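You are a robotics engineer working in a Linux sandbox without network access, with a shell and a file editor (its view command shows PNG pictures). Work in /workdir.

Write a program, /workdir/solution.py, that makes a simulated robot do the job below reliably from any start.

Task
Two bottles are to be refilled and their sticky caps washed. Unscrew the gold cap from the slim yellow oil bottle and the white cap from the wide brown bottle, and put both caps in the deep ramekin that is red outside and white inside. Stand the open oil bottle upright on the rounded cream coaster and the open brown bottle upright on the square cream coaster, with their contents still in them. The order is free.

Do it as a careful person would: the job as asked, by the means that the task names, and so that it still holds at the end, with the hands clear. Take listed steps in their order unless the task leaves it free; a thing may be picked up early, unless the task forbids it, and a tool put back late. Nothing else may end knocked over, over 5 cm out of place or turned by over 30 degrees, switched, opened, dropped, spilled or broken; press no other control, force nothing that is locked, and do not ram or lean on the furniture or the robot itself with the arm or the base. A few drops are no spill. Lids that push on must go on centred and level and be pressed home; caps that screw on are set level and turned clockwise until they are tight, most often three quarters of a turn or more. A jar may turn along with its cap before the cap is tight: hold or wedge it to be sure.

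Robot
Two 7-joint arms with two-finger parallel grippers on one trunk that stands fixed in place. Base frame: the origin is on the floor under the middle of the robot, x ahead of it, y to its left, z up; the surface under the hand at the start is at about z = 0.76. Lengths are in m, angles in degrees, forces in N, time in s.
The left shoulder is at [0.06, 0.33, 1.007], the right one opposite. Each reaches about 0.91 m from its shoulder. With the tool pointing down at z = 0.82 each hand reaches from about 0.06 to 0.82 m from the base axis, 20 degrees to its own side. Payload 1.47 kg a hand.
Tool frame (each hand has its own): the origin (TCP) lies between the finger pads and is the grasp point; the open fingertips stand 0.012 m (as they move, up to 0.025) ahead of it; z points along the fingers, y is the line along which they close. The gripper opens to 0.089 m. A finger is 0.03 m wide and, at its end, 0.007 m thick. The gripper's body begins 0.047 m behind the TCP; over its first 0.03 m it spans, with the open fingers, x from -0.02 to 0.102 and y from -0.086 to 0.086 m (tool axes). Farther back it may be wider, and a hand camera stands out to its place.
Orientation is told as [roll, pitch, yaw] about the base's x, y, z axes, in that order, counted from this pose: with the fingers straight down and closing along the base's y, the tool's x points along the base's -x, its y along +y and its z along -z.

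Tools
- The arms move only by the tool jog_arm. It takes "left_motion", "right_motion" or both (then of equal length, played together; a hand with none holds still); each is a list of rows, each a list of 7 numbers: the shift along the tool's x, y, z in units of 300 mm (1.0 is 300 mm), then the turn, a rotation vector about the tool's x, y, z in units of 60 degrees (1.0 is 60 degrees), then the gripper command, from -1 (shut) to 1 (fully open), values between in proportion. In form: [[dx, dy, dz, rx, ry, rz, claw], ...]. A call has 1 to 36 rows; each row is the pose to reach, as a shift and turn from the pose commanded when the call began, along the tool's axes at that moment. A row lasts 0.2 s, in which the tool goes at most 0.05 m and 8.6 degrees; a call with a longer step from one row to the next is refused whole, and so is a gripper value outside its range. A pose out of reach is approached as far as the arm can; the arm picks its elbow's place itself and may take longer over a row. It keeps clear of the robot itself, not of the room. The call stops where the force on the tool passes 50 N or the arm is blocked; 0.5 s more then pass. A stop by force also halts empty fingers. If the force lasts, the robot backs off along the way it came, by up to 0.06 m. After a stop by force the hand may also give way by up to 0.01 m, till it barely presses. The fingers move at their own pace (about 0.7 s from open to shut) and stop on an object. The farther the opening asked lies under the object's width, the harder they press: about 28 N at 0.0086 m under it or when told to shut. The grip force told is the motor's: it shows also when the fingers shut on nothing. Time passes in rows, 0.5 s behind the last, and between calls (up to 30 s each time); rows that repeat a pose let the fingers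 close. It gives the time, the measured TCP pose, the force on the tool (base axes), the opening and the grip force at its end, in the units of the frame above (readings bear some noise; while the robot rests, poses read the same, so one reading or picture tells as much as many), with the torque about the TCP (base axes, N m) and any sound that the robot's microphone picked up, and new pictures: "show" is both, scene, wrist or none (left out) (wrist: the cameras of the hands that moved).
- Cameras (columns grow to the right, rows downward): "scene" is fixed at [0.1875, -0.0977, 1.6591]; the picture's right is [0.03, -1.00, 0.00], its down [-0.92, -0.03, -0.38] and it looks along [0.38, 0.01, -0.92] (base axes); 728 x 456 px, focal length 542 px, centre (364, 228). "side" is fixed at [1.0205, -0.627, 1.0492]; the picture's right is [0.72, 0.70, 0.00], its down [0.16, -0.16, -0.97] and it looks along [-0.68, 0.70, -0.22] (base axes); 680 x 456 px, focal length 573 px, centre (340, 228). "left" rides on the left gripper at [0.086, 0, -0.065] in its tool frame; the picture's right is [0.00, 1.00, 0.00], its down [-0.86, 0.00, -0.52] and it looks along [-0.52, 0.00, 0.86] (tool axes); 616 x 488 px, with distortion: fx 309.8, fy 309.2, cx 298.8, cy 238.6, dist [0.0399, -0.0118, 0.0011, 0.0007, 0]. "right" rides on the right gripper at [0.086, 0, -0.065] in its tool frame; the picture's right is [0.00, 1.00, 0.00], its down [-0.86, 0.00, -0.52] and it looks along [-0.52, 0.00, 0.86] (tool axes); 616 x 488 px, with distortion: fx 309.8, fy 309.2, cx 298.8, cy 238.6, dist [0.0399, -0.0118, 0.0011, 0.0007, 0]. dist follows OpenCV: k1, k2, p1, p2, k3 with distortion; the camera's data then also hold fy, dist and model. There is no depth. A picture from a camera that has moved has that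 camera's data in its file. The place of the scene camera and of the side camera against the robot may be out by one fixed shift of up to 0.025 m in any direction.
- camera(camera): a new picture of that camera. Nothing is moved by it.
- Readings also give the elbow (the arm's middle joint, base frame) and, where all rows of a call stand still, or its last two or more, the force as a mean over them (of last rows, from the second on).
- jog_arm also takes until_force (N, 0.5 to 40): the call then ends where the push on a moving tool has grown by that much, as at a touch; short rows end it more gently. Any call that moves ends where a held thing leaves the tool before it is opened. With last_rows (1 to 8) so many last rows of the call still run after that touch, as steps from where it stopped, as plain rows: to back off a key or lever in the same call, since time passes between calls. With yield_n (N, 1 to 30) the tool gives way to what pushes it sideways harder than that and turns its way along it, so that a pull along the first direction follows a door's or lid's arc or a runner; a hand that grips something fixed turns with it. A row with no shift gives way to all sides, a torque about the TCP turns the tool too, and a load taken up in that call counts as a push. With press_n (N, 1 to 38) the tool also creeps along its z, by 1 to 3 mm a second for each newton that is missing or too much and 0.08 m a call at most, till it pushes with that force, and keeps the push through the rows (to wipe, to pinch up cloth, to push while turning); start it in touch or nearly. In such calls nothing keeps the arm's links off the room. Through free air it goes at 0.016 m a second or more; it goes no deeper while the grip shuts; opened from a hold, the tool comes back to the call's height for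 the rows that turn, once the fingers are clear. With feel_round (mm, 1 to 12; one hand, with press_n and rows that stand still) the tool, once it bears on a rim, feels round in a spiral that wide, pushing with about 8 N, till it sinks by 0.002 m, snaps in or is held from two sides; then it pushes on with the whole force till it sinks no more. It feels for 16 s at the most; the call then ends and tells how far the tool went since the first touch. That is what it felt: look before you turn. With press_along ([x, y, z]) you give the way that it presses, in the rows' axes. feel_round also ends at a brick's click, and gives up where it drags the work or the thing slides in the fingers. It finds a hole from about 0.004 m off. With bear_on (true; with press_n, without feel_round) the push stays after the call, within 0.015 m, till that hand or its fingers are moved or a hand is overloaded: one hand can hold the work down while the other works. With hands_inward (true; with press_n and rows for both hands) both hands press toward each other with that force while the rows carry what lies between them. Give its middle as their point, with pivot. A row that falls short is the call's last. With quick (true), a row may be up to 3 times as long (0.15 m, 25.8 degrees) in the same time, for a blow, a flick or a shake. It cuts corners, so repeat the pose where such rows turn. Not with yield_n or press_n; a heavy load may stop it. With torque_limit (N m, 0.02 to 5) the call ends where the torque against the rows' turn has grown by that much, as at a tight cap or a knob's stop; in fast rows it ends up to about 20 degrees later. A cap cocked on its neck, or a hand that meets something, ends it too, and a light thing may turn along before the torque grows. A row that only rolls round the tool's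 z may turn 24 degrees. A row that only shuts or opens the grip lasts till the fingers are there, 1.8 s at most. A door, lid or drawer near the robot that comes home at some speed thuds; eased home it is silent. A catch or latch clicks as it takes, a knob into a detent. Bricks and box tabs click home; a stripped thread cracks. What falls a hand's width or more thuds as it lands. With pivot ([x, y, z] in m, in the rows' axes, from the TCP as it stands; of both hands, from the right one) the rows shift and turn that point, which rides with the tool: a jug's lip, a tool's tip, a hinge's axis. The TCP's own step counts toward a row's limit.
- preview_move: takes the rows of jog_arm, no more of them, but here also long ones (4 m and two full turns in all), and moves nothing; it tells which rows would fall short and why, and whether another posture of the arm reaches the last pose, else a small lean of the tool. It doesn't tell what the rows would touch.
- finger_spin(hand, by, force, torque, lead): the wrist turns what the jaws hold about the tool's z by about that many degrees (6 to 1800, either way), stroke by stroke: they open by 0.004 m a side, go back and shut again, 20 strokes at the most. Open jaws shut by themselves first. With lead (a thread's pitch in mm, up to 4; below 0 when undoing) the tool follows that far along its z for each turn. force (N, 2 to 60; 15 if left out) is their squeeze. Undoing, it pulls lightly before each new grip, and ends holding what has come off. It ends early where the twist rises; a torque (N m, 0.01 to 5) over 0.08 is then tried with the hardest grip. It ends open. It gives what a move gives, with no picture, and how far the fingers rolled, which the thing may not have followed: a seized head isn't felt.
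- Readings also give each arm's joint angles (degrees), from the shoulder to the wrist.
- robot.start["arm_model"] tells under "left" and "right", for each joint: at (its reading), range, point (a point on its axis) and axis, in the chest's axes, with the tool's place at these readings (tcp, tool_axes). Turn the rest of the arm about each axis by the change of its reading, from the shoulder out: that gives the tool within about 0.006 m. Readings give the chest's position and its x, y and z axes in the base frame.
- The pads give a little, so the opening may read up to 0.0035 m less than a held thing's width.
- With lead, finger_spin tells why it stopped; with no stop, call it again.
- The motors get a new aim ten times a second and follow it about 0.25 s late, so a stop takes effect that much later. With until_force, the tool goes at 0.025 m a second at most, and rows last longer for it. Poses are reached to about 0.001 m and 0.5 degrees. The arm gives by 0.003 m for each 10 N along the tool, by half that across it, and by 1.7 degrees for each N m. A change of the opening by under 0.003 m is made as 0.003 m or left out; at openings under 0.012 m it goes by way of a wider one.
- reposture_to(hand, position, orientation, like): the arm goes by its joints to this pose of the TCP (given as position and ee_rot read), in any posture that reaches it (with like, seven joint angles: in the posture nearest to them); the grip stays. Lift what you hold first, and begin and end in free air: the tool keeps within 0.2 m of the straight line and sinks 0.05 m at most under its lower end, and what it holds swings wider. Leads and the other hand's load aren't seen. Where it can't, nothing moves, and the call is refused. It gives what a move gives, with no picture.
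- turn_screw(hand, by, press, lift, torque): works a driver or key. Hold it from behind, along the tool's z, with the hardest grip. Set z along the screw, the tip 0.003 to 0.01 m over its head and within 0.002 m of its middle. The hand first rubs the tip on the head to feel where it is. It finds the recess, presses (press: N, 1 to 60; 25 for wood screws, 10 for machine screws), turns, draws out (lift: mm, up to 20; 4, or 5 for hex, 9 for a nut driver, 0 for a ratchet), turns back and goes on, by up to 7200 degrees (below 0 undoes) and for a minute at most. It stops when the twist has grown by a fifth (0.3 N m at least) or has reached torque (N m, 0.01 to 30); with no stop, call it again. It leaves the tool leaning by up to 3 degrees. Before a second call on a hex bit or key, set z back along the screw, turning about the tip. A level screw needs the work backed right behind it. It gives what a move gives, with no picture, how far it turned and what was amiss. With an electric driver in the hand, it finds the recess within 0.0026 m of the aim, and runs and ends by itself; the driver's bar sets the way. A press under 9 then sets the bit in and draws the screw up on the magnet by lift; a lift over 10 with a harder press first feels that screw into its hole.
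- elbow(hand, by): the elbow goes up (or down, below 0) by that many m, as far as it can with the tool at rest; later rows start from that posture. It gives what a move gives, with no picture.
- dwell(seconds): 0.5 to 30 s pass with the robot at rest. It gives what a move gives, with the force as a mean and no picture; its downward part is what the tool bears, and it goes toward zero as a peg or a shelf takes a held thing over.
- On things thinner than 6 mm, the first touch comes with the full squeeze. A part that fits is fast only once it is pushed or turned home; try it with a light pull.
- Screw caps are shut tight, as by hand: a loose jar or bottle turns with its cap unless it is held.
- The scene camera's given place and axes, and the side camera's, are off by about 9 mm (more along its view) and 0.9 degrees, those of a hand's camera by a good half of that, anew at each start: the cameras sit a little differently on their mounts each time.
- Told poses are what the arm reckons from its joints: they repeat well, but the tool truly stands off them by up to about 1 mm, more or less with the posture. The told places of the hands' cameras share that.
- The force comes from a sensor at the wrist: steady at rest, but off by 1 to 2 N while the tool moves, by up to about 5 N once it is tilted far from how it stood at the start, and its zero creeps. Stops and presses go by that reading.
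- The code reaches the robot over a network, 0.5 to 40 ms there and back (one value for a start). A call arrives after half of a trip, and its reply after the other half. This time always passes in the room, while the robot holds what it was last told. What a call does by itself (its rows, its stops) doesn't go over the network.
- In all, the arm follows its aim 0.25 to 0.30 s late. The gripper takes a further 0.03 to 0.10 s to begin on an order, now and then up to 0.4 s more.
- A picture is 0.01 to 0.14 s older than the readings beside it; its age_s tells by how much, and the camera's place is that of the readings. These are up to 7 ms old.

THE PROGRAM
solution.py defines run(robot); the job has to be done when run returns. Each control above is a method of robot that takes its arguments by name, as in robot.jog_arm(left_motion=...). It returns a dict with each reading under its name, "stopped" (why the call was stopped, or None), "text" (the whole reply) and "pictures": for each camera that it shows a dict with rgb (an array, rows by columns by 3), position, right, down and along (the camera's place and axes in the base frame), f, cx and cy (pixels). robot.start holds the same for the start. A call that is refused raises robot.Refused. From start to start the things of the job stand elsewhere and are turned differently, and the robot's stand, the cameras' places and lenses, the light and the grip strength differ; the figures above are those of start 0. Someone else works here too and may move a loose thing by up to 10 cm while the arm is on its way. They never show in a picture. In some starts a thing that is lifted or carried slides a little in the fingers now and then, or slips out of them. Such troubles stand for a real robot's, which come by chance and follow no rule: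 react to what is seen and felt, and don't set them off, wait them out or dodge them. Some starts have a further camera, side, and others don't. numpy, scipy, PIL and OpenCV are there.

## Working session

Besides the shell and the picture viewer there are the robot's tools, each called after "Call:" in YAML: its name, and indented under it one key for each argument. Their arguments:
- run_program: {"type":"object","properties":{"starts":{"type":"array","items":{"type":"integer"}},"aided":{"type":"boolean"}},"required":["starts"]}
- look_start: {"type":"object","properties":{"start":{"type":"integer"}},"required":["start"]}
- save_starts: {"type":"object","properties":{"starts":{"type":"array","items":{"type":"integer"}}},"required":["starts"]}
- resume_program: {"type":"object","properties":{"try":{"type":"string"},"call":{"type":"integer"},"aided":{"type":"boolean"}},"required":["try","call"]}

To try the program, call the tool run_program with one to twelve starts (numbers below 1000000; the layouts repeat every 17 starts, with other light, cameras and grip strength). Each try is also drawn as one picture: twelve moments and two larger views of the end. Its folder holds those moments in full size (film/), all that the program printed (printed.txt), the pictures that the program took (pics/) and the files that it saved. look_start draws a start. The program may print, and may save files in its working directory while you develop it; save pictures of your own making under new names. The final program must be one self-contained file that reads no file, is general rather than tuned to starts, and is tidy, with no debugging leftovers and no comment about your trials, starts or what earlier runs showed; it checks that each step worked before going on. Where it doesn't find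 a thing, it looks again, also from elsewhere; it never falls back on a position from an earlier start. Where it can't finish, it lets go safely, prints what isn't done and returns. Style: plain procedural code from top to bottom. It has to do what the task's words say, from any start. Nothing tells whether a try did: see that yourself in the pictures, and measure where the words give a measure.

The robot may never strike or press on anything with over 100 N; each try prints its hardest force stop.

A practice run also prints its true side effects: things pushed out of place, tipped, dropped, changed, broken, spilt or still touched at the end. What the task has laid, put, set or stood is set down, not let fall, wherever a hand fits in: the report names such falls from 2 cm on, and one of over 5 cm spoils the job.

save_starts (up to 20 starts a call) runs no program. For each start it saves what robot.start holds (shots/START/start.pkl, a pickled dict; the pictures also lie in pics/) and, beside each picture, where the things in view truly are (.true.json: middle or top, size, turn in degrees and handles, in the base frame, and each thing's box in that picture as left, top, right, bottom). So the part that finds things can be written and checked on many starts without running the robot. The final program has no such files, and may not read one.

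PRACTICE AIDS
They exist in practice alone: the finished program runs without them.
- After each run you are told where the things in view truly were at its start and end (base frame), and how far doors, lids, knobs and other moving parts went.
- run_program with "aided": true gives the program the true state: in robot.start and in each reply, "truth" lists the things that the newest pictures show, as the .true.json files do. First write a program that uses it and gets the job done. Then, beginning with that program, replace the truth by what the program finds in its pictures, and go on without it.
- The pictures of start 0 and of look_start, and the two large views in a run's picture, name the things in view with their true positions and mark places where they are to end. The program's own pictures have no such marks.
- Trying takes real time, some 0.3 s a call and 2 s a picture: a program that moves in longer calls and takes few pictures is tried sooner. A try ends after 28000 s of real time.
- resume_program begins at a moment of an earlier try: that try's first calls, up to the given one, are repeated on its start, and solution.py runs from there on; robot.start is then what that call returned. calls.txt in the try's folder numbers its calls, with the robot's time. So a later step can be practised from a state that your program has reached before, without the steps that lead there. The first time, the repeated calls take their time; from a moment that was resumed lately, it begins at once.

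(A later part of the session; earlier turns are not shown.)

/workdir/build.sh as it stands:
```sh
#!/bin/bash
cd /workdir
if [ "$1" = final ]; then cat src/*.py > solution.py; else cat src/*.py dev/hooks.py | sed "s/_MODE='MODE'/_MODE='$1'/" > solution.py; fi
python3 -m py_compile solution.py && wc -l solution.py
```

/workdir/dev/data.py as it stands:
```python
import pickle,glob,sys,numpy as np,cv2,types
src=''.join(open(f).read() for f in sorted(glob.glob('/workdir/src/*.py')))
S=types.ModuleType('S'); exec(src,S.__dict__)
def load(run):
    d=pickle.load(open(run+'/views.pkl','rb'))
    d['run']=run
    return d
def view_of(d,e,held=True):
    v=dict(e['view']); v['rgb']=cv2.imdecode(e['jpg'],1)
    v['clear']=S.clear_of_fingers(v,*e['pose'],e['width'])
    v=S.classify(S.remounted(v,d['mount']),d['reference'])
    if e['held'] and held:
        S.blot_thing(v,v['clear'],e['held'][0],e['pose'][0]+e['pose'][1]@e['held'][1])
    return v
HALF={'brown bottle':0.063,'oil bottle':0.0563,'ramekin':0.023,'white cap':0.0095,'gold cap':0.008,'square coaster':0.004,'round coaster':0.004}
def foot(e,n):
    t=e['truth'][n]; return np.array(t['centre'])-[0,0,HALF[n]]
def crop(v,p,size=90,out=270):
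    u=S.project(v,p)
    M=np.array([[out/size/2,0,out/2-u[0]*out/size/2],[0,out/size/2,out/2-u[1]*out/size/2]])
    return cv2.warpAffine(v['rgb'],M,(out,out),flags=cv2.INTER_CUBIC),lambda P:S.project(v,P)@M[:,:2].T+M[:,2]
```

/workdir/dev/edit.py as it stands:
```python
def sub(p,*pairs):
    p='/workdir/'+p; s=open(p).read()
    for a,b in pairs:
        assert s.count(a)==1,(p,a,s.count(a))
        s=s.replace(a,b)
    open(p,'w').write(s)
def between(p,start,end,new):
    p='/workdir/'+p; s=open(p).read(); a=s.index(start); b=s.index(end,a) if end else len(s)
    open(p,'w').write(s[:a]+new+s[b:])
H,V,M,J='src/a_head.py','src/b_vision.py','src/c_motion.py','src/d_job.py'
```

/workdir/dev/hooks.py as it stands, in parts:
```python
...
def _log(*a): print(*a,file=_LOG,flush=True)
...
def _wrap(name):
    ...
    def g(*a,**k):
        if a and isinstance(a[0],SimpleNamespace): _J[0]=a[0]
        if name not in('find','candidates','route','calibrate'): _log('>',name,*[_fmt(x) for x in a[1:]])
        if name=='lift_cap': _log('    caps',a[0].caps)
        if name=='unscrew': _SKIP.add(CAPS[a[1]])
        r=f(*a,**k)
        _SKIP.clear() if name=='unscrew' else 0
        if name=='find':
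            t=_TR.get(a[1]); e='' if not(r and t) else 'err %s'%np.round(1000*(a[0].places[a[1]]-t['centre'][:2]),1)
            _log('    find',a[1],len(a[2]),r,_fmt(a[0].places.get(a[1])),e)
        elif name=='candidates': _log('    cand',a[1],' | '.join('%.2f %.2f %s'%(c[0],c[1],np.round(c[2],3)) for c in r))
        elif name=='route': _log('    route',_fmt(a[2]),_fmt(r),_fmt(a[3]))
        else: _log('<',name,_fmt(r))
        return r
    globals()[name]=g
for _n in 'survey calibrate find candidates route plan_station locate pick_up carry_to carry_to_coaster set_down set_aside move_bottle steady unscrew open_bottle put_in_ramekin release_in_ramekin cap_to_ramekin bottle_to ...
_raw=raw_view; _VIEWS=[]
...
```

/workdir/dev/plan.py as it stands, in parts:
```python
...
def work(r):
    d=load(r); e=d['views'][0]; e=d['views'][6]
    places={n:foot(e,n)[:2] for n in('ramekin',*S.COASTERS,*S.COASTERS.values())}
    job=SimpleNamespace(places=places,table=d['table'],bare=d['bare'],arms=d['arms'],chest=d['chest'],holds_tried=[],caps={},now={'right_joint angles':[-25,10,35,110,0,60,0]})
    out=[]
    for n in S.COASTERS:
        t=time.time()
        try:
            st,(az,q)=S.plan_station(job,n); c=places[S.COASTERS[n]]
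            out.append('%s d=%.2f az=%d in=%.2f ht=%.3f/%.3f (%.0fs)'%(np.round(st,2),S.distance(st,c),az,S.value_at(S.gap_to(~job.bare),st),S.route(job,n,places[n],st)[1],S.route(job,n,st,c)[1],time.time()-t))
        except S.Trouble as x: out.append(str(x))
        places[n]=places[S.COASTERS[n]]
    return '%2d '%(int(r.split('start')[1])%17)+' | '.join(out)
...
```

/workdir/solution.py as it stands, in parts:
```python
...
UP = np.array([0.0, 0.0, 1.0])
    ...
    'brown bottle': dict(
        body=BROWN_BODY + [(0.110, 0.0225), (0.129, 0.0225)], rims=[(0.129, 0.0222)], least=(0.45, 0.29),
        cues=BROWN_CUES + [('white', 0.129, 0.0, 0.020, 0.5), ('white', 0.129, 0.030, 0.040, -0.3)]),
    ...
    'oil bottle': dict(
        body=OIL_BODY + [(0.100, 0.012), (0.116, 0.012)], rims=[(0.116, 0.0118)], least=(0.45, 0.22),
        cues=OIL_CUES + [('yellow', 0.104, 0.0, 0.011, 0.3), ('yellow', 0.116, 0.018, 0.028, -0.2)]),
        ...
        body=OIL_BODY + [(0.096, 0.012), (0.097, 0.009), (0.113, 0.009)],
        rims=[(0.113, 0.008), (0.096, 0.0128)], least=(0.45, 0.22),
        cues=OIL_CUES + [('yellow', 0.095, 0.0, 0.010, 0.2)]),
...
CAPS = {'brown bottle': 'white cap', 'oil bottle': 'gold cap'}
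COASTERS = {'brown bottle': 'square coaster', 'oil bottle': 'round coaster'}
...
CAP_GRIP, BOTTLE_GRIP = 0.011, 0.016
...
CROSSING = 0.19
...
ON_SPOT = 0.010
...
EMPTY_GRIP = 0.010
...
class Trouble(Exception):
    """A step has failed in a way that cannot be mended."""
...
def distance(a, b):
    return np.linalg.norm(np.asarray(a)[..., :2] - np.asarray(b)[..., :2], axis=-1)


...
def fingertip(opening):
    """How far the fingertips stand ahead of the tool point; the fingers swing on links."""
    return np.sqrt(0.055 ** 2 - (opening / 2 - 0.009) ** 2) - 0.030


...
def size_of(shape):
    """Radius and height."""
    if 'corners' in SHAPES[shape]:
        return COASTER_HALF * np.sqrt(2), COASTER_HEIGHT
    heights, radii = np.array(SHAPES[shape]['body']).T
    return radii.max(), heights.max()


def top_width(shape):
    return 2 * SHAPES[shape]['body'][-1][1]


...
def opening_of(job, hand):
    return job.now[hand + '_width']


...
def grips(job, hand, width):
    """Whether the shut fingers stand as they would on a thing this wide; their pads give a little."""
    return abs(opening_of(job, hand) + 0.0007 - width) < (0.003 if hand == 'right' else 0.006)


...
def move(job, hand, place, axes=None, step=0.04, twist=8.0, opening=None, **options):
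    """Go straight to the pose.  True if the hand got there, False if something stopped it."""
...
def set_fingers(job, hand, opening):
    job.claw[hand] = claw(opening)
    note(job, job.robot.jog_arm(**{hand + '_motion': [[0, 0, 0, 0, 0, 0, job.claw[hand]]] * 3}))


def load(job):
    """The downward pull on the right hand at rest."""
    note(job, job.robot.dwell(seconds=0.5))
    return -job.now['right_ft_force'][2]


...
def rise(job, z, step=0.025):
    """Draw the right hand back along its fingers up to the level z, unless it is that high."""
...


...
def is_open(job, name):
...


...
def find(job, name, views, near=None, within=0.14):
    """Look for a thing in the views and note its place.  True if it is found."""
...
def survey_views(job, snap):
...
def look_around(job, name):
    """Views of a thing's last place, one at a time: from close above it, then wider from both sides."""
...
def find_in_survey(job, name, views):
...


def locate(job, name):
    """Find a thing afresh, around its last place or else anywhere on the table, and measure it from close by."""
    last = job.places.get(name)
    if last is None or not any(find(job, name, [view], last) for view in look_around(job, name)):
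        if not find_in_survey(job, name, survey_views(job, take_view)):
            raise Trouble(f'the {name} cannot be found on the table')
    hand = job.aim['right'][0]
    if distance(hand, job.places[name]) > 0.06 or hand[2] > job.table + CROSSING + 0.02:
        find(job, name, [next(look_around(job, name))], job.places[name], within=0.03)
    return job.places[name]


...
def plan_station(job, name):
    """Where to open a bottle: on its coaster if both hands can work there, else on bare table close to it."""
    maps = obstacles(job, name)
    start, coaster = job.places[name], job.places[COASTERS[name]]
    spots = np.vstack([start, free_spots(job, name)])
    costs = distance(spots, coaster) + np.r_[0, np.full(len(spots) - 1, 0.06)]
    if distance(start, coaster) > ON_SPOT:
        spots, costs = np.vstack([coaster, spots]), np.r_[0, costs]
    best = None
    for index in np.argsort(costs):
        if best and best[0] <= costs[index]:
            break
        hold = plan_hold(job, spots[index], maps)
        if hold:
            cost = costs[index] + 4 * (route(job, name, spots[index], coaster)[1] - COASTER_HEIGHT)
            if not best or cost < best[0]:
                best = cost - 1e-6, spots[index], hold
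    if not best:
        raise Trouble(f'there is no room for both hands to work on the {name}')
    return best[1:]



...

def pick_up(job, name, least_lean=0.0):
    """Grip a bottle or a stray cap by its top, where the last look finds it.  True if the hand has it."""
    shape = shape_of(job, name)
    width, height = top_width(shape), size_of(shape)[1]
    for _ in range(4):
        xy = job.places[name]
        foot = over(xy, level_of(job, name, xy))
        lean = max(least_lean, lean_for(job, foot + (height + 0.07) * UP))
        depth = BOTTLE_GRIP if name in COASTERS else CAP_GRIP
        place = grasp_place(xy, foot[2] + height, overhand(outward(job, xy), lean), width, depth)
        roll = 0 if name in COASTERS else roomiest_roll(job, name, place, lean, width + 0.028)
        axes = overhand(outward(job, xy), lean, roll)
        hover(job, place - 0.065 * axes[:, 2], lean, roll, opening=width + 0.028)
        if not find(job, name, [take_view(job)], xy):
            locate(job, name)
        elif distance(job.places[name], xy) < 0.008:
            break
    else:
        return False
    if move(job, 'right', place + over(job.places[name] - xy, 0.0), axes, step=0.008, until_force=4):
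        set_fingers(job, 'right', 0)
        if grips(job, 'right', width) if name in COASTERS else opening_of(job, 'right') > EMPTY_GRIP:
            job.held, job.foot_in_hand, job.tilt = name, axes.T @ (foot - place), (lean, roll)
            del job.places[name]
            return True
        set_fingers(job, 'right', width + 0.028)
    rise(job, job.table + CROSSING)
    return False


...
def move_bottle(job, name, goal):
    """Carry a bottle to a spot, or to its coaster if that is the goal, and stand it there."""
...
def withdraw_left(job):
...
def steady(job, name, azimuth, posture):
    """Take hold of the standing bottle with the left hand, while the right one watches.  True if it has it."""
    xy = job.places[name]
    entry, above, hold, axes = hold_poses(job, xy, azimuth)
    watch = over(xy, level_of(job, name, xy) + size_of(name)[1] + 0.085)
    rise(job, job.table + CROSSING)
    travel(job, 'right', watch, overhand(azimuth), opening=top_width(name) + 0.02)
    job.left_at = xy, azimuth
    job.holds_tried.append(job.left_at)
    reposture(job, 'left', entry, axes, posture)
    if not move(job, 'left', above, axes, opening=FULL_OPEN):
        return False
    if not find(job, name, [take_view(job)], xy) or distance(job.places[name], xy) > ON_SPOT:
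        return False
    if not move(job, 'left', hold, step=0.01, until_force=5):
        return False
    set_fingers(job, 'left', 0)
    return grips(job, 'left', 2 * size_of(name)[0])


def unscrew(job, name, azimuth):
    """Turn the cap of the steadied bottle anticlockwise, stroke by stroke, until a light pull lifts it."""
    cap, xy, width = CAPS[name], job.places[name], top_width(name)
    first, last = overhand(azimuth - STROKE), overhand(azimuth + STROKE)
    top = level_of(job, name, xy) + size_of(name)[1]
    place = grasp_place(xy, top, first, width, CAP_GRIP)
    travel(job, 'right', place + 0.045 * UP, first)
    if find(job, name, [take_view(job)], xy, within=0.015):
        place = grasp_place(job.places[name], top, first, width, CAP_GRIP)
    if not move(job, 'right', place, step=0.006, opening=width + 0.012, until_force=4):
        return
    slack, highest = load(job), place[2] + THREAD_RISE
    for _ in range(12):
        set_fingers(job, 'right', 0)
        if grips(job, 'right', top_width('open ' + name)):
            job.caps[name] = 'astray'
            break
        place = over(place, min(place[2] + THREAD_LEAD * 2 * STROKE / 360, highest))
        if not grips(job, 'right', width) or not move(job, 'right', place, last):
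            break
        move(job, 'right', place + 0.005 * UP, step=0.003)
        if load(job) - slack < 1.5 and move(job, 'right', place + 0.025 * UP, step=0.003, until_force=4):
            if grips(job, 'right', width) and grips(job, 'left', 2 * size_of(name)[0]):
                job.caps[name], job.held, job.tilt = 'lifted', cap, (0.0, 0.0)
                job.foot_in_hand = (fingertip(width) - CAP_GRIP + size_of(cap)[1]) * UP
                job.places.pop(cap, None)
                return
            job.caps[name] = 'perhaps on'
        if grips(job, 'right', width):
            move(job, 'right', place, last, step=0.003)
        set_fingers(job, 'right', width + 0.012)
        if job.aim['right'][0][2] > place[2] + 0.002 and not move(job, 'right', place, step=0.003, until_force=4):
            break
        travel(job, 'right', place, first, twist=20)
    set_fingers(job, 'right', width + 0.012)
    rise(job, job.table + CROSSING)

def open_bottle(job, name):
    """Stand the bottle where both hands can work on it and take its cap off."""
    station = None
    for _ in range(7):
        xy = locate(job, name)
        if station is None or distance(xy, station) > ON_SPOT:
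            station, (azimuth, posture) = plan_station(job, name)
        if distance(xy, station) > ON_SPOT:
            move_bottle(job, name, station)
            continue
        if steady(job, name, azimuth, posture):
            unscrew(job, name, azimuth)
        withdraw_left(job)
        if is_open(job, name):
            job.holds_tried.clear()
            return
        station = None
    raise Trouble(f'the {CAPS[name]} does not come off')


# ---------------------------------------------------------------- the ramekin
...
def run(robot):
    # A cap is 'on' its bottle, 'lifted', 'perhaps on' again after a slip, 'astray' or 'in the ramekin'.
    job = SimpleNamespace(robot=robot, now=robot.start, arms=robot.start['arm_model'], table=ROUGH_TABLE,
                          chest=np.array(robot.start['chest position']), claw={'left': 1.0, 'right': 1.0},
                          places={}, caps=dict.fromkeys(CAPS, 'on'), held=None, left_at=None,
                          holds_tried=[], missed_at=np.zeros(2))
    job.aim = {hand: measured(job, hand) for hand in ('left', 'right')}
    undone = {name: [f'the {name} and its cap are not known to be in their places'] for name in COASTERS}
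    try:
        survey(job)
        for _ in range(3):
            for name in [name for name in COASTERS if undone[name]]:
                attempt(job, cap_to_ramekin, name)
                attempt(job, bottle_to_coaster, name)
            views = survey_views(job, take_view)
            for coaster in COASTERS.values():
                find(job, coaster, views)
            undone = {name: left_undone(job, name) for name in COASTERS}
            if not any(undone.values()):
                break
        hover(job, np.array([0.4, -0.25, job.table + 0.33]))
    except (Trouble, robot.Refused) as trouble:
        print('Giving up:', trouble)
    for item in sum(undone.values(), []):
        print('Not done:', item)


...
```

```bash
cd /workdir && python3 - <<'E'
import sys; sys.path.insert(0,'dev')
from edit import *
sub(H,("rims=[(0.129, 0.0222)], least=(0.45, 0.29)","rims=[(0.129, 0.0222)], least=(0.5, 0.33)"),
("rims=[(0.116, 0.0118)], least=(0.45, 0.22)","rims=[(0.116, 0.0118)], least=(0.5, 0.22)"),
("(0.096, 0.0128)], least=(0.45, 0.22)","(0.096, 0.0128)], least=(0.48, 0.22)"))
sub(M,('''def locate(job, name):
    """Find a thing afresh, around its last place or else anywhere on the table, and measure it from close by."""
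    last = job.places.get(name)
    if last is None or not any(find(job, name, [view], last) for view in look_around(job, name)):
        if not find_in_survey(job, name, survey_views(job, take_view)):
            raise Trouble(f'the {name} cannot be found on the table')
    hand = job.aim['right'][0]
    if distance(hand, job.places[name]) > 0.06 or hand[2] > job.table + CROSSING + 0.02:
        find(job, name, [next(look_around(job, name))], job.places[name], within=0.03)
    return job.places[name]
''','''def seen_from_close(job, name):
    """Measure the thing that has just been found again from close above it, unless it was found from there."""
    hand = job.aim['right'][0]
    if distance(hand, job.places[name]) < 0.06 and hand[2] < job.table + CROSSING + 0.02:
        return True
    return find(job, name, [next(look_around(job, name))], job.places[name], within=0.03)


def locate(job, name):
    """Find a thing afresh, around its last place or else anywhere on the table."""
    last = job.places.get(name)
    near = last is not None and any(find(job, name, [view], last) for view in look_around(job, name))
    if not (near and seen_from_close(job, name)):
        if not find_in_survey(job, name, survey_views(job, take_view)) and not near:
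            raise Trouble(f'the {name} cannot be found on the table')
        seen_from_close(job, name)
    return job.places[name]
'''))
sub(J,('''        set_fingers(job, 'right', 0)
        if grips(job, 'right', width) if name in COASTERS else opening_of(job, 'right') > EMPTY_GRIP:
''','''        set_fingers(job, 'right', 0)
        if name in COASTERS and not grips_bare_neck(job, name):
            taken = shape == name and grips(job, 'right', width)
        else:
            taken = opening_of(job, 'right') > EMPTY_GRIP
        if taken:
'''),
('''def pick_up(job, name, least_lean=0.0):''','''def grips_bare_neck(job, name):
    """Whether the right hand grips the bottle's neck with no cap on it; if that is news, the cap is astray."""
    bare = grips(job, 'right', top_width('open ' + name))
    if bare and not is_open(job, name):
        job.caps[name] = 'astray'
    return bare


def pick_up(job, name, least_lean=0.0):'''),
('''def unscrew(job, name, azimuth):''','''def lift_cap(job, name, place):
    """Lift the gripped cap to this place.  True if it comes away from the bottle, which stays in the left hand."""
    if not move(job, 'right', place, step=0.003, until_force=4):
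        return False
    width = opening_of(job, 'right')
    if width < EMPTY_GRIP or not grips(job, 'left', 2 * size_of(name)[0]):
        job.caps[name] = 'perhaps on'
        return False
    job.caps[name], job.held, job.tilt = 'lifted', CAPS[name], (0.0, 0.0)
    job.foot_in_hand = (fingertip(width) - CAP_GRIP + size_of(job.held)[1]) * UP
    job.places.pop(job.held, None)
    return True


def lift_askew_cap(job, name):
    """Grip a cap that lies askew on the neck by the part that stands above the neck, and lift it."""
    set_fingers(job, 'right', opening_of(job, 'right') + 0.012)
    rise(job, job.aim['right'][0][2] + CAP_GRIP - 0.001, step=0.003)
    set_fingers(job, 'right', 0)
    return lift_cap(job, name, job.aim['right'][0] + 0.025 * UP)


def unscrew(job, name, azimuth):'''),
('''    cap, xy, width = CAPS[name], job.places[name], top_width(name)
''','''    xy, width = job.places[name], top_width(name)
'''),
('''        if grips(job, 'right', top_width('open ' + name)):
            job.caps[name] = 'astray'
            break
        place =''','''        if grips_bare_neck(job, name):
            break
        if job.caps[name] == 'perhaps on' and not grips(job, 'right', width) and lift_askew_cap(job, name):
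            return
        place ='''),
('''        if load(job) - slack < 1.5 and move(job, 'right', place + 0.025 * UP, step=0.003, until_force=4):
            if grips(job, 'right', width) and grips(job, 'left', 2 * size_of(name)[0]):
                job.caps[name], job.held, job.tilt = 'lifted', cap, (0.0, 0.0)
                job.foot_in_hand = (fingertip(width) - CAP_GRIP + size_of(cap)[1]) * UP
                job.places.pop(cap, None)
                return
            job.caps[name] = 'perhaps on'
''','''        if load(job) - slack < 1.5 and lift_cap(job, name, place + 0.025 * UP):
            return
'''),
('''    station = None
    for _ in range(7):
        xy = locate(job, name)
        if station is None or distance(xy, station) > ON_SPOT:
            station, (azimuth, posture) = plan_station(job, name)
        if distance(xy, station) > ON_SPOT:
            move_bottle(job, name, station)
            continue
        if steady(job, name, azimuth, posture):
            unscrew(job, name, azimuth)
        withdraw_left(job)
        if is_open(job, name):
            job.holds_tried.clear()
            return
        station = None
''','''    for _ in range(7):
        xy = locate(job, name)
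        if not job.station or distance(xy, job.station[0]) > ON_SPOT:
            job.station = plan_station(job, name)
        spot, azimuth, posture = job.station
        if distance(xy, spot) > ON_SPOT:
            move_bottle(job, name, spot)
        else:
            job.station = None
            job.holds_tried.append((xy, azimuth))
            if steady(job, name, azimuth, posture):
                unscrew(job, name, azimuth)
            withdraw_left(job)
        if is_open(job, name):
            job.station, job.holds_tried = (spot, azimuth, posture), []
            return
'''),
('''    job.left_at = xy, azimuth
    job.holds_tried.append(job.left_at)
''','''    job.left_at = xy, azimuth
'''),
("held=None, left_at=None,\n                          holds_tried","held=None, left_at=None,\n                          station=None, holds_tried"))
sub(M,("""            if not best or cost < best[0]:
                best = cost - 1e-6, spots[index], hold
""","""            if not best or cost < best[0]:
                best = cost - 1e-6, spots[index], *hold
"""))
sub('dev/plan.py',("st,(az,q)=","st,az,q="))
sub('dev/hooks.py',("if name=='lift_cap': _log('    caps',a[0].caps)","if name=='open_bottle': _log('    caps',a[0].caps)"),("stand_up open_side","lift_cap lift_askew_cap"))
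E
./build.sh drop;  sed -n '/^def pick_up/,/^def bring/p;/^def lift_cap/,/^# ---/p' solution.py
```

```text
1391 solution.py
def pick_up(job, name, least_lean=0.0):
    """Grip a bottle or a stray cap by its top, where the last look finds it.  True if the hand has it."""
    shape = shape_of(job, name)
    width, height = top_width(shape), size_of(shape)[1]
    for _ in range(4):
        xy = job.places[name]
        foot = over(xy, level_of(job, name, xy))
        lean = max(least_lean, lean_for(job, foot + (height + 0.07) * UP))
        depth = BOTTLE_GRIP if name in COASTERS else CAP_GRIP
        place = grasp_place(xy, foot[2] + height, overhand(outward(job, xy), lean), width, depth)
        roll = 0 if name in COASTERS else roomiest_roll(job, name, place, lean, width + 0.028)
        axes = overhand(outward(job, xy), lean, roll)
        hover(job, place - 0.065 * axes[:, 2], lean, roll, opening=width + 0.028)
        if not find(job, name, [take_view(job)], xy):
            locate(job, name)
        elif distance(job.places[name], xy) < 0.008:
            break
    else:
        return False
    if move(job, 'right', place + over(job.places[name] - xy, 0.0), axes, step=0.008, until_force=4):
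        set_fingers(job, 'right', 0)
        if name in COASTERS and not grips_bare_neck(job, name):
            taken = shape == name and grips(job, 'right', width)
        else:
            taken = opening_of(job, 'right') > EMPTY_GRIP
        if taken:
            job.held, job.foot_in_hand, job.tilt = name, axes.T @ (foot - place), (lean, roll)
            del job.places[name]
            return True
        set_fingers(job, 'right', width + 0.028)
    rise(job, job.table + CROSSING)
    return False


def bring(job, xy, z, **options):
def lift_cap(job, name, place):
    """Lift the gripped cap to this place.  True if it comes away from the bottle, which stays in the left hand."""
    if not move(job, 'right', place, step=0.003, until_force=4):
        return False
    width = opening_of(job, 'right')
    if width < EMPTY_GRIP or not grips(job, 'left', 2 * size_of(name)[0]):
        job.caps[name] = 'perhaps on'
        return False
    job.caps[name], job.held, job.tilt = 'lifted', CAPS[name], (0.0, 0.0)
    job.foot_in_hand = (fingertip(width) - CAP_GRIP + size_of(job.held)[1]) * UP
    job.places.pop(job.held, None)
    return True


def lift_askew_cap(job, name):
    """Grip a cap that lies askew on the neck by the part that stands above the neck, and lift it."""
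    set_fingers(job, 'right', opening_of(job, 'right') + 0.012)
    rise(job, job.aim['right'][0][2] + CAP_GRIP - 0.001, step=0.003)
    set_fingers(job, 'right', 0)
    return lift_cap(job, name, job.aim['right'][0] + 0.025 * UP)


def unscrew(job, name, azimuth):
    """Turn the cap of the steadied bottle anticlockwise, stroke by stroke, until a light pull lifts it."""
    xy, width = job.places[name], top_width(name)
    first, last = overhand(azimuth - STROKE), overhand(azimuth + STROKE)
    top = level_of(job, name, xy) + size_of(name)[1]
    place = grasp_place(xy, top, first, width, CAP_GRIP)
    travel(job, 'right', place + 0.045 * UP, first)
    if find(job, name, [take_view(job)], xy, within=0.015):
        place = grasp_place(job.places[name], top, first, width, CAP_GRIP)
    if not move(job, 'right', place, step=0.006, opening=width + 0.012, until_force=4):
        return
    slack, highest = load(job), place[2] + THREAD_RISE
    for _ in range(12):
        set_fingers(job, 'right', 0)
        if grips_bare_neck(job, name):
            break
        if job.caps[name] == 'perhaps on' and not grips(job, 'right', width) and lift_askew_cap(job, name):
            return
        place = over(place, min(place[2] + THREAD_LEAD * 2 * STROKE / 360, highest))
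        if not grips(job, 'right', width) or not move(job, 'right', place, last):
            break
        move(job, 'right', place + 0.005 * UP, step=0.003)
        if load(job) - slack < 1.5 and lift_cap(job, name, place + 0.025 * UP):
            return
        if grips(job, 'right', width):
            move(job, 'right', place, last, step=0.003)
        set_fingers(job, 'right', width + 0.012)
        if job.aim['right'][0][2] > place[2] + 0.002 and not move(job, 'right', place, step=0.003, until_force=4):
            break
        travel(job, 'right', place, first, twist=20)
    set_fingers(job, 'right', width + 0.012)
    rise(job, job.table + CROSSING)


def open_bottle(job, name):
    """Stand the bottle where both hands can work on it and take its cap off."""
    for _ in range(7):
        xy = locate(job, name)
        if not job.station or distance(xy, job.station[0]) > ON_SPOT:
            job.station = plan_station(job, name)
        spot, azimuth, posture = job.station
        if distance(xy, spot) > ON_SPOT:
            move_bottle(job, name, spot)
        else:
            job.station = None
            job.holds_tried.append((xy, azimuth))
            if steady(job, name, azimuth, posture):
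                unscrew(job, name, azimuth)
            withdraw_left(job)
        if is_open(job, name):
            job.station, job.holds_tried = (spot, azimuth, posture), []
            return
    raise Trouble(f'the {CAPS[name]} does not come off')


# ---------------------------------------------------------------- the ramekin
```

```bash
cd /workdir && python3 - <<'E'
import sys; sys.path.insert(0,'dev')
from edit import *
sub(J,('''        if name in COASTERS and not grips_bare_neck(job, name):
            taken = shape == name and grips(job, 'right', width)
''','''        if name in COASTERS:
            taken = grips_bare_neck(job, name) or grips(job, 'right', width)
'''),
('''    for _ in range(7):
        xy = locate(job, name)
        if not job.station or distance(xy, job.station[0]) > ON_SPOT:
            job.station = plan_station(job, name)
        spot, azimuth, posture = job.station
''','''    station = job.proven_station
    for _ in range(7):
        xy = locate(job, name)
        if not station or distance(xy, station[0]) > ON_SPOT:
            station = plan_station(job, name)
        spot, azimuth, posture = station
'''),
('''            job.station = None
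            job.holds_tried.append((xy, azimuth))
''',''),
('''            withdraw_left(job)
        if is_open(job, name):
            job.station, job.holds_tried''','''            withdraw_left(job)
            station = None
        if is_open(job, name):
            job.proven_station, job.holds_tried'''),
('''    job.left_at = xy, azimuth
''','''    job.left_at = xy, azimuth
    job.holds_tried.append(job.left_at)
'''),
("station=None, holds_tried","proven_station=None, holds_tried"))
E
./build.sh drop; cat runs/018_start69/calls.txt | sed -n 160,172p
```

```text
1392 solution.py
160 284.0 s dwell
161 286.0 s jog_arm
162 287.6 s jog_arm
163 290.2 s jog_arm
164 291.8 s jog_arm
165 294.4 s reposture_to
166 297.3 s jog_arm
167 298.3 s jog_arm
168 299.5 s jog_arm
169 300.4 s jog_arm
170 301.4 s jog_arm
171 302.8 s jog_arm
172 302.8 s camera
```

Call:
run_program:
  starts: [68,69,71,72]
  aided: true

```text
start 68: the program ran to its end; ended at 672 s after 363 calls; force stops 0; side effects: none; picture: runs/019_start68/film.png
truly, at the start (base frame, m): oil bottle middle [0.621, 0.071, 0.816], turned -26.0 degrees; lid middle [0.621, 0.071, 0.868], turned -26.0 degrees; ramekin middle [0.494, -0.141, 0.783], turned -24.0 degrees; vitamin bottle middle [0.722, 0.059, 0.823], turned -96.0 degrees; lid middle [0.722, 0.059, 0.88], turned -96.0 degrees; round clay coaster middle [0.69, -0.223, 0.764], turned -30.0 degrees; square clay coaster middle [0.473, -0.269, 0.764], turned 164.0 degrees; used paper towel middle [0.394, 0.247, 0.765], its own corners [[0.346, 0.277, 0.763], [0.392, 0.19, 0.765], [0.442, 0.216, 0.763], [0.397, 0.304, 0.764]], 100% lying open; used paper towel middle [0.384, 0.271, 0.77], its own corners [[0.34, 0.333,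 0.769], [0.402, 0.195, 0.768], [0.429, 0.209, 0.771], [0.367, 0.347, 0.771]], 90% lying open; wheel head middle [0.458, 0.396, 0.841], turned -90.0 degrees; wheel speed dial middle [0.462, 0.331, 0.799], turned to 0.0 degrees (shut 0.0, open 180.0); clear plastic film middle [0.438, 0.051, 0.773], its own corners [[0.354, 0.121, 0.76], [0.341, 0.001, 0.76], [0.522, -0.019, 0.76], [0.536, 0.098, 0.76]], 99% lying open; clear parts tray middle [0.436, 0.045, 0.769], turned -90.0 degrees; instruction leaflet middle [0.427, 0.039, 0.76], its own corners [[0.338, 0.097, 0.76], [0.358, -0.041, 0.76], [0.516, -0.018, 0.76], [0.496, 0.12, 0.76]], 100% lying open; splash pan middle [0.458, 0.396, 0.827], turned -79.0 degrees; vase shaping guide middle [0.416, 0.317, 0.767], turned -90.0 degrees
truly, at the end (base frame, m): oil bottle middle [0.686, -0.224, 0.824], turned -52.0 degrees; lid middle [0.494, -0.141, 0.795], turned 4.0 degrees; ramekin middle [0.494, -0.142, 0.783], turned -24.0 degrees; vitamin bottle middle [0.474, -0.27, 0.831], turned -103.0 degrees; lid middle [0.494, -0.14, 0.777], turned -53.0 degrees; round clay coaster middle [0.69, -0.223, 0.764], turned -30.0 degrees; square clay coaster middle [0.473, -0.269, 0.764], turned 164.0 degrees; wheel head middle [0.458, 0.396, 0.841], turned -90.0 degrees; vitamin tablet middle [0.458, -0.263, 0.774], turned -98.0 degrees; splash pan middle [0.458, 0.396, 0.827], turned -79.0 degrees; vitamin tablet middle [0.462, -0.277, 0.774], turned -97.0 degrees; vitamin tablet middle [0.471, -0.255, 0.774], turned -98.0 degrees; vitamin tablet middle [0.476, -0.27, 0.774], turned -97.0 degrees; vitamin tablet middle [0.485, -0.258, 0.774], turned -98.0 degrees; vitamin tablet middle [0.48, -0.283, 0.774], turned -97.0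 degrees; vitamin tablet middle [0.492, -0.273, 0.774], turned -98.0 degrees
truly, parts that move: wheel speed dial turns from 0 (shut) to 180 (open) degrees: 0 at the start, 0 to 0 on the way, 0 at the end; tea light carton lid turns from 0 (shut) to 170 (open) degrees: -0 at the start, -0 to -0 on the way, -0 at the end

start 69: the program ran to its end; ended at 533 s after 288 calls; force stops 0; side effects: none; picture: runs/019_start69/film.png
truly, at the start (base frame, m): oil bottle middle [0.579, 0.08, 0.816], turned -102.0 degrees; lid middle [0.579, 0.08, 0.868], turned -102.0 degrees; ramekin middle [0.55, -0.055, 0.783], turned -70.0 degrees; vitamin bottle middle [0.672, 0.059, 0.823], turned -96.0 degrees; lid middle [0.672, 0.059, 0.88], turned -96.0 degrees; round clay coaster middle [0.405, -0.075, 0.764], turned -80.0 degrees; square clay coaster middle [0.742, -0.216, 0.764], turned 54.0 degrees; clay mould tube middle [0.521, 0.245, 0.784], turned -90.0 degrees; wheel speed dial middle [0.412, 0.331, 0.799], turned to 0.0 degrees (shut 0.0, open 180.0); torn foil strip middle [0.594, 0.312, 0.832], turned -90.0 degrees; clear plastic film middle [0.388, 0.051, 0.773], its own corners [[0.304, 0.121, 0.76], [0.291, 0.001, 0.76], [0.472, -0.019, 0.76], [0.486, 0.098, 0.76]], 99% lying open; wheel head middle [0.408, 0.396, 0.841], turned -90.0 degrees; used paper towel middle [0.344, 0.247, 0.765], its own corners [[0.296, 0.278, 0.763], [0.341, 0.19, 0.765], [0.392, 0.216, 0.763], [0.347, 0.304, 0.764]], 100% lying open; cardboard box middle [0.426, 0.336, 0.801], turned -71.0 degrees; clay press cap middle [0.596, 0.333, 0.848], turned -71.0 degrees; clear parts tray middle [0.386, 0.045, 0.769], turned -90.0 degrees
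truly, at the end (base frame, m): oil bottle middle [0.406, -0.074, 0.824], turned -101.0 degrees; lid middle [0.551, -0.055, 0.795], turned -168.0 degrees; ramekin middle [0.55, -0.055, 0.783], turned -71.0 degrees; vitamin bottle middle [0.743, -0.215, 0.831], turned -120.0 degrees; lid middle [0.553, -0.053, 0.777], turned -143.0 degrees; round clay coaster middle [0.405, -0.075, 0.764], turned -80.0 degrees; square clay coaster middle [0.742, -0.216, 0.764], turned 54.0 degrees; wheel head middle [0.408, 0.396, 0.841], turned -90.0 degrees; splash pan middle [0.408, 0.396, 0.827], turned -79.0 degrees; mini pottery wheel middle [0.408, 0.396, 0.796], turned -79.0 degrees; wheel speed dial middle [0.412, 0.331, 0.799], turned to 0.0 degrees (shut 0.0, open 180.0); clay lump middle [0.571, 0.424, 0.86]; clay comb middle [0.34, 0.394, 0.764], turned -90.0 degrees; cardboard box middle [0.426, 0.336, 0.801], turned -71.0 degrees; smeared foil scrap middle [0.291, 0.379, 0.764], its own corners [[0.269, 0.407, 0.763], [0.275, 0.347, 0.763], [0.313, 0.351, 0.763], [0.307, 0.411, 0.763]], 100% lying open; bowl shaping guide middle [0.381, 0.332, 0.767], turned -90.0 degrees
truly, parts that move: wheel speed dial turns from 0 (shut) to 180 (open) degrees: 0 at the start, 0 to 0 on the way, 0 at the end; tea light carton lid turns from 0 (shut) to 170 (open) degrees: -0 at the start, -0 to -0 on the way, -0 at the end

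start 71: the program ran to its end; ended at 870 s after 479 calls; force stops 0; side effects: none; picture: runs/019_start71/film.png
truly, at the start (base frame, m): oil bottle middle [0.64, 0.12, 0.816], turned -90.0 degrees; lid middle [0.64, 0.12, 0.868], turned -90.0 degrees; ramekin middle [0.65, 0.007, 0.783], turned -14.0 degrees; vitamin bottle middle [0.772, 0.059, 0.823], turned -96.0 degrees; lid middle [0.772, 0.059, 0.88], turned -96.0 degrees; round clay coaster middle [0.767, -0.168, 0.764], turned 88.0 degrees; square clay coaster middle [0.724, -0.274, 0.764], turned -42.0 degrees; used paper towel middle [0.444, 0.247, 0.765], its own corners [[0.396, 0.277, 0.763], [0.442, 0.19, 0.765], [0.492, 0.216, 0.763], [0.447, 0.304, 0.764]], 100% lying open; used paper towel middle [0.434, 0.271, 0.77], its own corners [[0.39, 0.333, 0.769], [0.452, 0.195, 0.768], [0.479, 0.209, 0.771], [0.417, 0.347, 0.771]], 90% lying open; wheel speed dial middle [0.512, 0.331, 0.799], turned to 0.0 degrees (shut 0.0, open 180.0); clear plastic film middle [0.488, 0.051, 0.773], its own corners [[0.404, 0.121, 0.76], [0.391, 0.001, 0.76], [0.572, -0.019, 0.76], [0.586, 0.098, 0.76]], 99% lying open; wheel head middle [0.508, 0.396, 0.841], turned -90.0 degrees; vase shaping guide middle [0.466, 0.317, 0.767], turned -90.0 degrees; clear parts tray middle [0.486, 0.045, 0.769], turned -90.0 degrees; cardboard box middle [0.526, 0.336, 0.801], turned -71.0 degrees; instruction leaflet middle [0.477, 0.039, 0.76], its own corners [[0.388, 0.097, 0.76], [0.408, -0.041, 0.76], [0.566, -0.018, 0.76], [0.546, 0.12, 0.76]], 100% lying open
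truly, at the end (base frame, m): oil bottle middle [0.768, -0.168, 0.824], turned -118.0 degrees; lid middle [0.646, 0.004, 0.795], turned 168.0 degrees; ramekin middle [0.65, 0.007, 0.783], turned -14.0 degrees; vitamin bottle middle [0.725, -0.274, 0.831], turned -99.0 degrees; lid middle [0.659, 0.012, 0.777], turned -105.0 degrees; round clay coaster middle [0.767, -0.168, 0.764], turned 88.0 degrees; square clay coaster middle [0.724, -0.274, 0.764], turned -42.0 degrees; wheel head middle [0.508, 0.396, 0.841], turned -90.0 degrees; splash pan middle [0.508, 0.396, 0.827], turned -79.0 degrees; smeared foil scrap middle [0.391, 0.379, 0.764], its own corners [[0.369, 0.407, 0.763], [0.375, 0.347, 0.763], [0.413, 0.351, 0.763], [0.407, 0.411, 0.763]], 100% lying open; mini pottery wheel middle [0.508, 0.396, 0.796], turned -79.0 degrees; clay comb middle [0.44, 0.394, 0.764], turned -90.0 degrees; wheel speed dial middle [0.512, 0.331, 0.799], turned to 0.0 degrees (shut 0.0, open 180.0); bowl shaping guide middle [0.481, 0.331, 0.767], turned -90.0 degrees; vase shaping guide middle [0.466, 0.317, 0.767], turned -90.0 degrees; orange paint pot middle [0.539, 0.685, 0.917], turned -90.0 degrees
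truly, parts that move: wheel speed dial turns from 0 (shut) to 180 (open) degrees: 0 at the start, 0 to 0 on the way, 0 at the end; tea light carton lid turns from 0 (shut) to 170 (open) degrees: -0 at the start, -0 to -0 on the way, -0 at the end
Trouble: the gold cap does not get into the ramekin

start 72: the program ran to its end; ended at 552 s after 305 calls; force stops 0; side effects: none; picture: runs/019_start72/film.png
truly, at the start (base frame, m): oil bottle middle [0.609, 0.128, 0.816], turned 25.0 degrees; lid middle [0.609, 0.128, 0.868], turned 25.0 degrees; ramekin middle [0.618, -0.007, 0.783], turned -74.0 degrees; vitamin bottle middle [0.722, 0.109, 0.823], turned -96.0 degrees; lid middle [0.722, 0.109, 0.88], turned -96.0 degrees; round clay coaster middle [0.74, -0.135, 0.764], turned -86.0 degrees; square clay coaster middle [0.574, -0.304, 0.764], turned -6.0 degrees; clear plastic film middle [0.438, 0.101, 0.773], its own corners [[0.354, 0.171, 0.76], [0.341, 0.051, 0.76], [0.522, 0.031, 0.76], [0.536, 0.148, 0.76]], 99% lying open; clear parts tray middle [0.436, 0.095, 0.769], turned -90.0 degrees; instruction leaflet middle [0.427, 0.089, 0.76], its own corners [[0.338, 0.147, 0.76], [0.358, 0.009, 0.76], [0.516, 0.032, 0.76], [0.496, 0.17, 0.76]], 100% lying open; used paper towel middle [0.394, 0.297, 0.765], its own corners [[0.346, 0.327, 0.763], [0.392, 0.24, 0.765], [0.442, 0.266, 0.763], [0.397, 0.354, 0.764]], 100% lying open; used paper towel middle [0.385, 0.321, 0.77], its own corners [[0.34, 0.383, 0.769], [0.402, 0.245, 0.768], [0.429, 0.259, 0.771], [0.367, 0.397, 0.771]], 90% lying open; wheel speed dial middle [0.462, 0.381, 0.799], turned to 0.0 degrees (shut 0.0, open 180.0); clay mould tube middle [0.571,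 0.295, 0.784], turned -90.0 degrees; wheel head middle [0.458, 0.446, 0.841], turned -90.0 degrees; cardboard box middle [0.476, 0.386, 0.801], turned -71.0 degrees
truly, at the end (base frame, m): oil bottle middle [0.741, -0.137, 0.824], turned -6.0 degrees; lid middle [0.618, -0.008, 0.795], turned -3.0 degrees; ramekin middle [0.618, -0.008, 0.783], turned -74.0 degrees; vitamin bottle middle [0.574, -0.305, 0.831], turned -108.0 degrees; lid middle [0.609, -0.014, 0.777], turned -75.0 degrees; round clay coaster middle [0.74, -0.135, 0.764], turned -86.0 degrees; square clay coaster middle [0.574, -0.304, 0.764], turned -6.0 degrees; wheel head middle [0.458, 0.446, 0.841], turned -90.0 degrees; splash pan middle [0.458, 0.446, 0.827], turned -79.0 degrees; wheel speed dial middle [0.462, 0.381, 0.799], turned to 0.0 degrees (shut 0.0, open 180.0); mini pottery wheel middle [0.458, 0.446, 0.796], turned -79.0 degrees; smeared foil scrap middle [0.341, 0.429, 0.764], its own corners [[0.319, 0.457, 0.763], [0.325, 0.397, 0.763], [0.363, 0.401, 0.763], [0.357, 0.461, 0.763]], 100% lying open; clay comb middle [0.39, 0.444, 0.764], turned -90.0 degrees; cardboard box middle [0.476, 0.386, 0.801], turned -71.0 degrees; vitamin tablet middle [0.587, -0.294, 0.774], turned -102.0 degrees; vase shaping guide middle [0.416, 0.367, 0.767], turned -90.0 degrees
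truly, parts that move: wheel speed dial turns from 0 (shut) to 180 (open) degrees: 0 at the start, 0 to 0 on the way, 0 at the end; tea light carton lid turns from 0 (shut) to 170 (open) degrees: -0 at the start, -0 to -0 on the way, -0 at the end
```

```bash
cd /workdir; rm -rf src_v5; cp -r src src_v5; python3 dev/brief.py 019 | cut -c1-1100
```

```text
== runs/019_start68 move_b#20 no:squar#32 steady#37 unscre#43 lift_c#72 put_in#77 
INJECT drop white cap [ 0.474 -0.273  0.906] [put_in_ramekin False#81] no:brown#84 ERR:brown#86(-1.6,-6.) no:brown#88 no:brown#103 no:brown#105 steady#105 no:brown#109 [steady False#109] no:brown#114 ERR:brown#116(-2.,-6.5) no:brown#118 no:brown#133 no:brown#135 move_b#135 no:brown#137 no:brown#139 ERR:brown#141(-2.3,-6.8) no:brown#143 no:brown#158 ERR:brown#158(-3.6,-2.9) ERR:brown#160(-6.5,-2.3) ERR:brown#162(-8.3,-2.1) [pick_up False#166] move_b#168 
INJECT drop brown bottle [ 0.467 -0.278  0.769] steady#181 unscre#187 lift_c#195 put_in#200 
   #209 MOVED white cap [0.494, -0.141, 0.789] -> [0.493, -0.14, 0.78] tilt 7
 move_b#222 no:squar#234 move_b#243 no:round#255 steady#260 unscre#266 lift_c#295 
INJECT drop gold cap [ 0.688 -0.224  0.896] steady#304 unscre#310 lift_c#318 put_in#323 no:squar#358 no:round#358
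== runs/019_start69 move_b#20 steady#32 unscre#38 lift_c#67 
INJECT drop white cap [ 0.642 -0.216  0.898] steady#76 unscre#82 lift_c#90 put_in#95 
   #104 MOVED white cap [0.553, -0.053, 0.788] -> [0.553, -0.053, 0.777] tilt 0
 move_b#117 no:squar#129 
INJECT drop brown bottle [ 0.742 -0.215  0.789] move_b#138 steady#150 unscre#156 lift_c#185 
INJECT drop gold cap [ 0.48  -0.158  0.888] steady#194 unscre#200 lift_c#208 put_in#213 move_b#235 
INJECT drop oil bottle [ 0.333 -0.128  0.785] [carry_to False#245] [carry_to_coaster False#245] move_b#251 no:round#263 no:squar#283 no:round#283
== runs/019_start71 move_b#20 steady#33 unscre#39 lift_c#68 put_in#73 
INJECT drop white cap [ 0.66  -0.198  0.897] [put_in_ramekin False#77] steady#80 unscre#86 lift_c#101 put_in#106 
   #115 MOVED white cap [0.659, 0.012, 0.79] -> [0.659, 0.012, 0.777] tilt 0
 move_b#128 no:squar#140 move_b#149 steady#162 unscre#168 lift_c#197 
INJECT drop gold cap [ 0.681 -0.158  0.888] steady#206 unscre#212 [seen_in_ramekin False#231] no:gold#233 ERR:gold#235(13.8,1.9) PICKCAP#237 [roomiest_roll 90#237] no:gold#240 [roomiest_roll 90#243] no:gold#246 [roomiest_roll 90#249] no:gold#252 [roomiest_roll 90#255] no:gold#258 [pick_up False#261] [seen_in_ramekin False#269] PICKCAP#271 [roomiest_roll 90#271] no:gold#274 [roomiest_roll 90#277] no:gold#280 [roomiest_roll 90#283] no:gold#286 [roomiest_roll 90#289] no:gold#292 [pick_up False#295] [seen_in_ramekin False#303] PICKCAP#305 [roomiest_roll 90#305] no:gold#308 [roomiest_roll 90#311] no:gold#314 [roomiest_roll 90#317] no:gold#320 [roomiest_roll 90#323] no:gold#326 [pick_up False#329] [seen_in_ramekin False#337] PICKCAP#339 [roomiest_roll 90#339] no:gold#342 [roomiest_roll 90#345] no:gold#348 [roomiest_roll 90#351] no:gold#354 [roomiest_roll 90#357] no:gold#360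 [pick_up False#363] let_go#363 move_b#370 
INJECT drop oil bottle [ 0.68  -0.15   0.793] [carry_to False#379] [carry_to_coaster False#379] move_b#385 no:round#398 no:squar#418 no:round#418 [left_undone (the gold cap is not in the ramekin)#422] [seen_in_ramekin False#432] PICKCAP#434 [roomiest_roll 60#434] ERR:gold#437(2.,4.8) put_in#439 no:squar#474 no:round#474
== runs/019_start72 move_b#20 no:squar#32 steady#38 unscre#44 lift_c#73 
INJECT drop white cap [ 0.577 -0.304  0.905] steady#82 unscre#88 lift_c#110 [lift_cap False#111] lift_c#118 
   #120 MOVED brown bottle [0.579, -0.299, 0.837] -> [0.582, -0.311, 0.831] tilt 0
 put_in#123 
   #132 MOVED white cap [0.605, -0.016, 0.791] -> [0.608, -0.014, 0.777] tilt 0
 move_b#143 no:brown#145 no:squar#159 move_b#168 
   #174 STOP stopped in row 10 (right hand): the held thing left the tool; the commanded pose is now the measured one
 [carry_to False#174] move_b#180 
INJECT drop oil bottle [0.537 0.012 0.785] [carry_to False#187] move_b#193 steady#205 unscre#211 lift_c#240 put_in#245 move_b#267 no:round#280 no:squar#300 no:round#300
```

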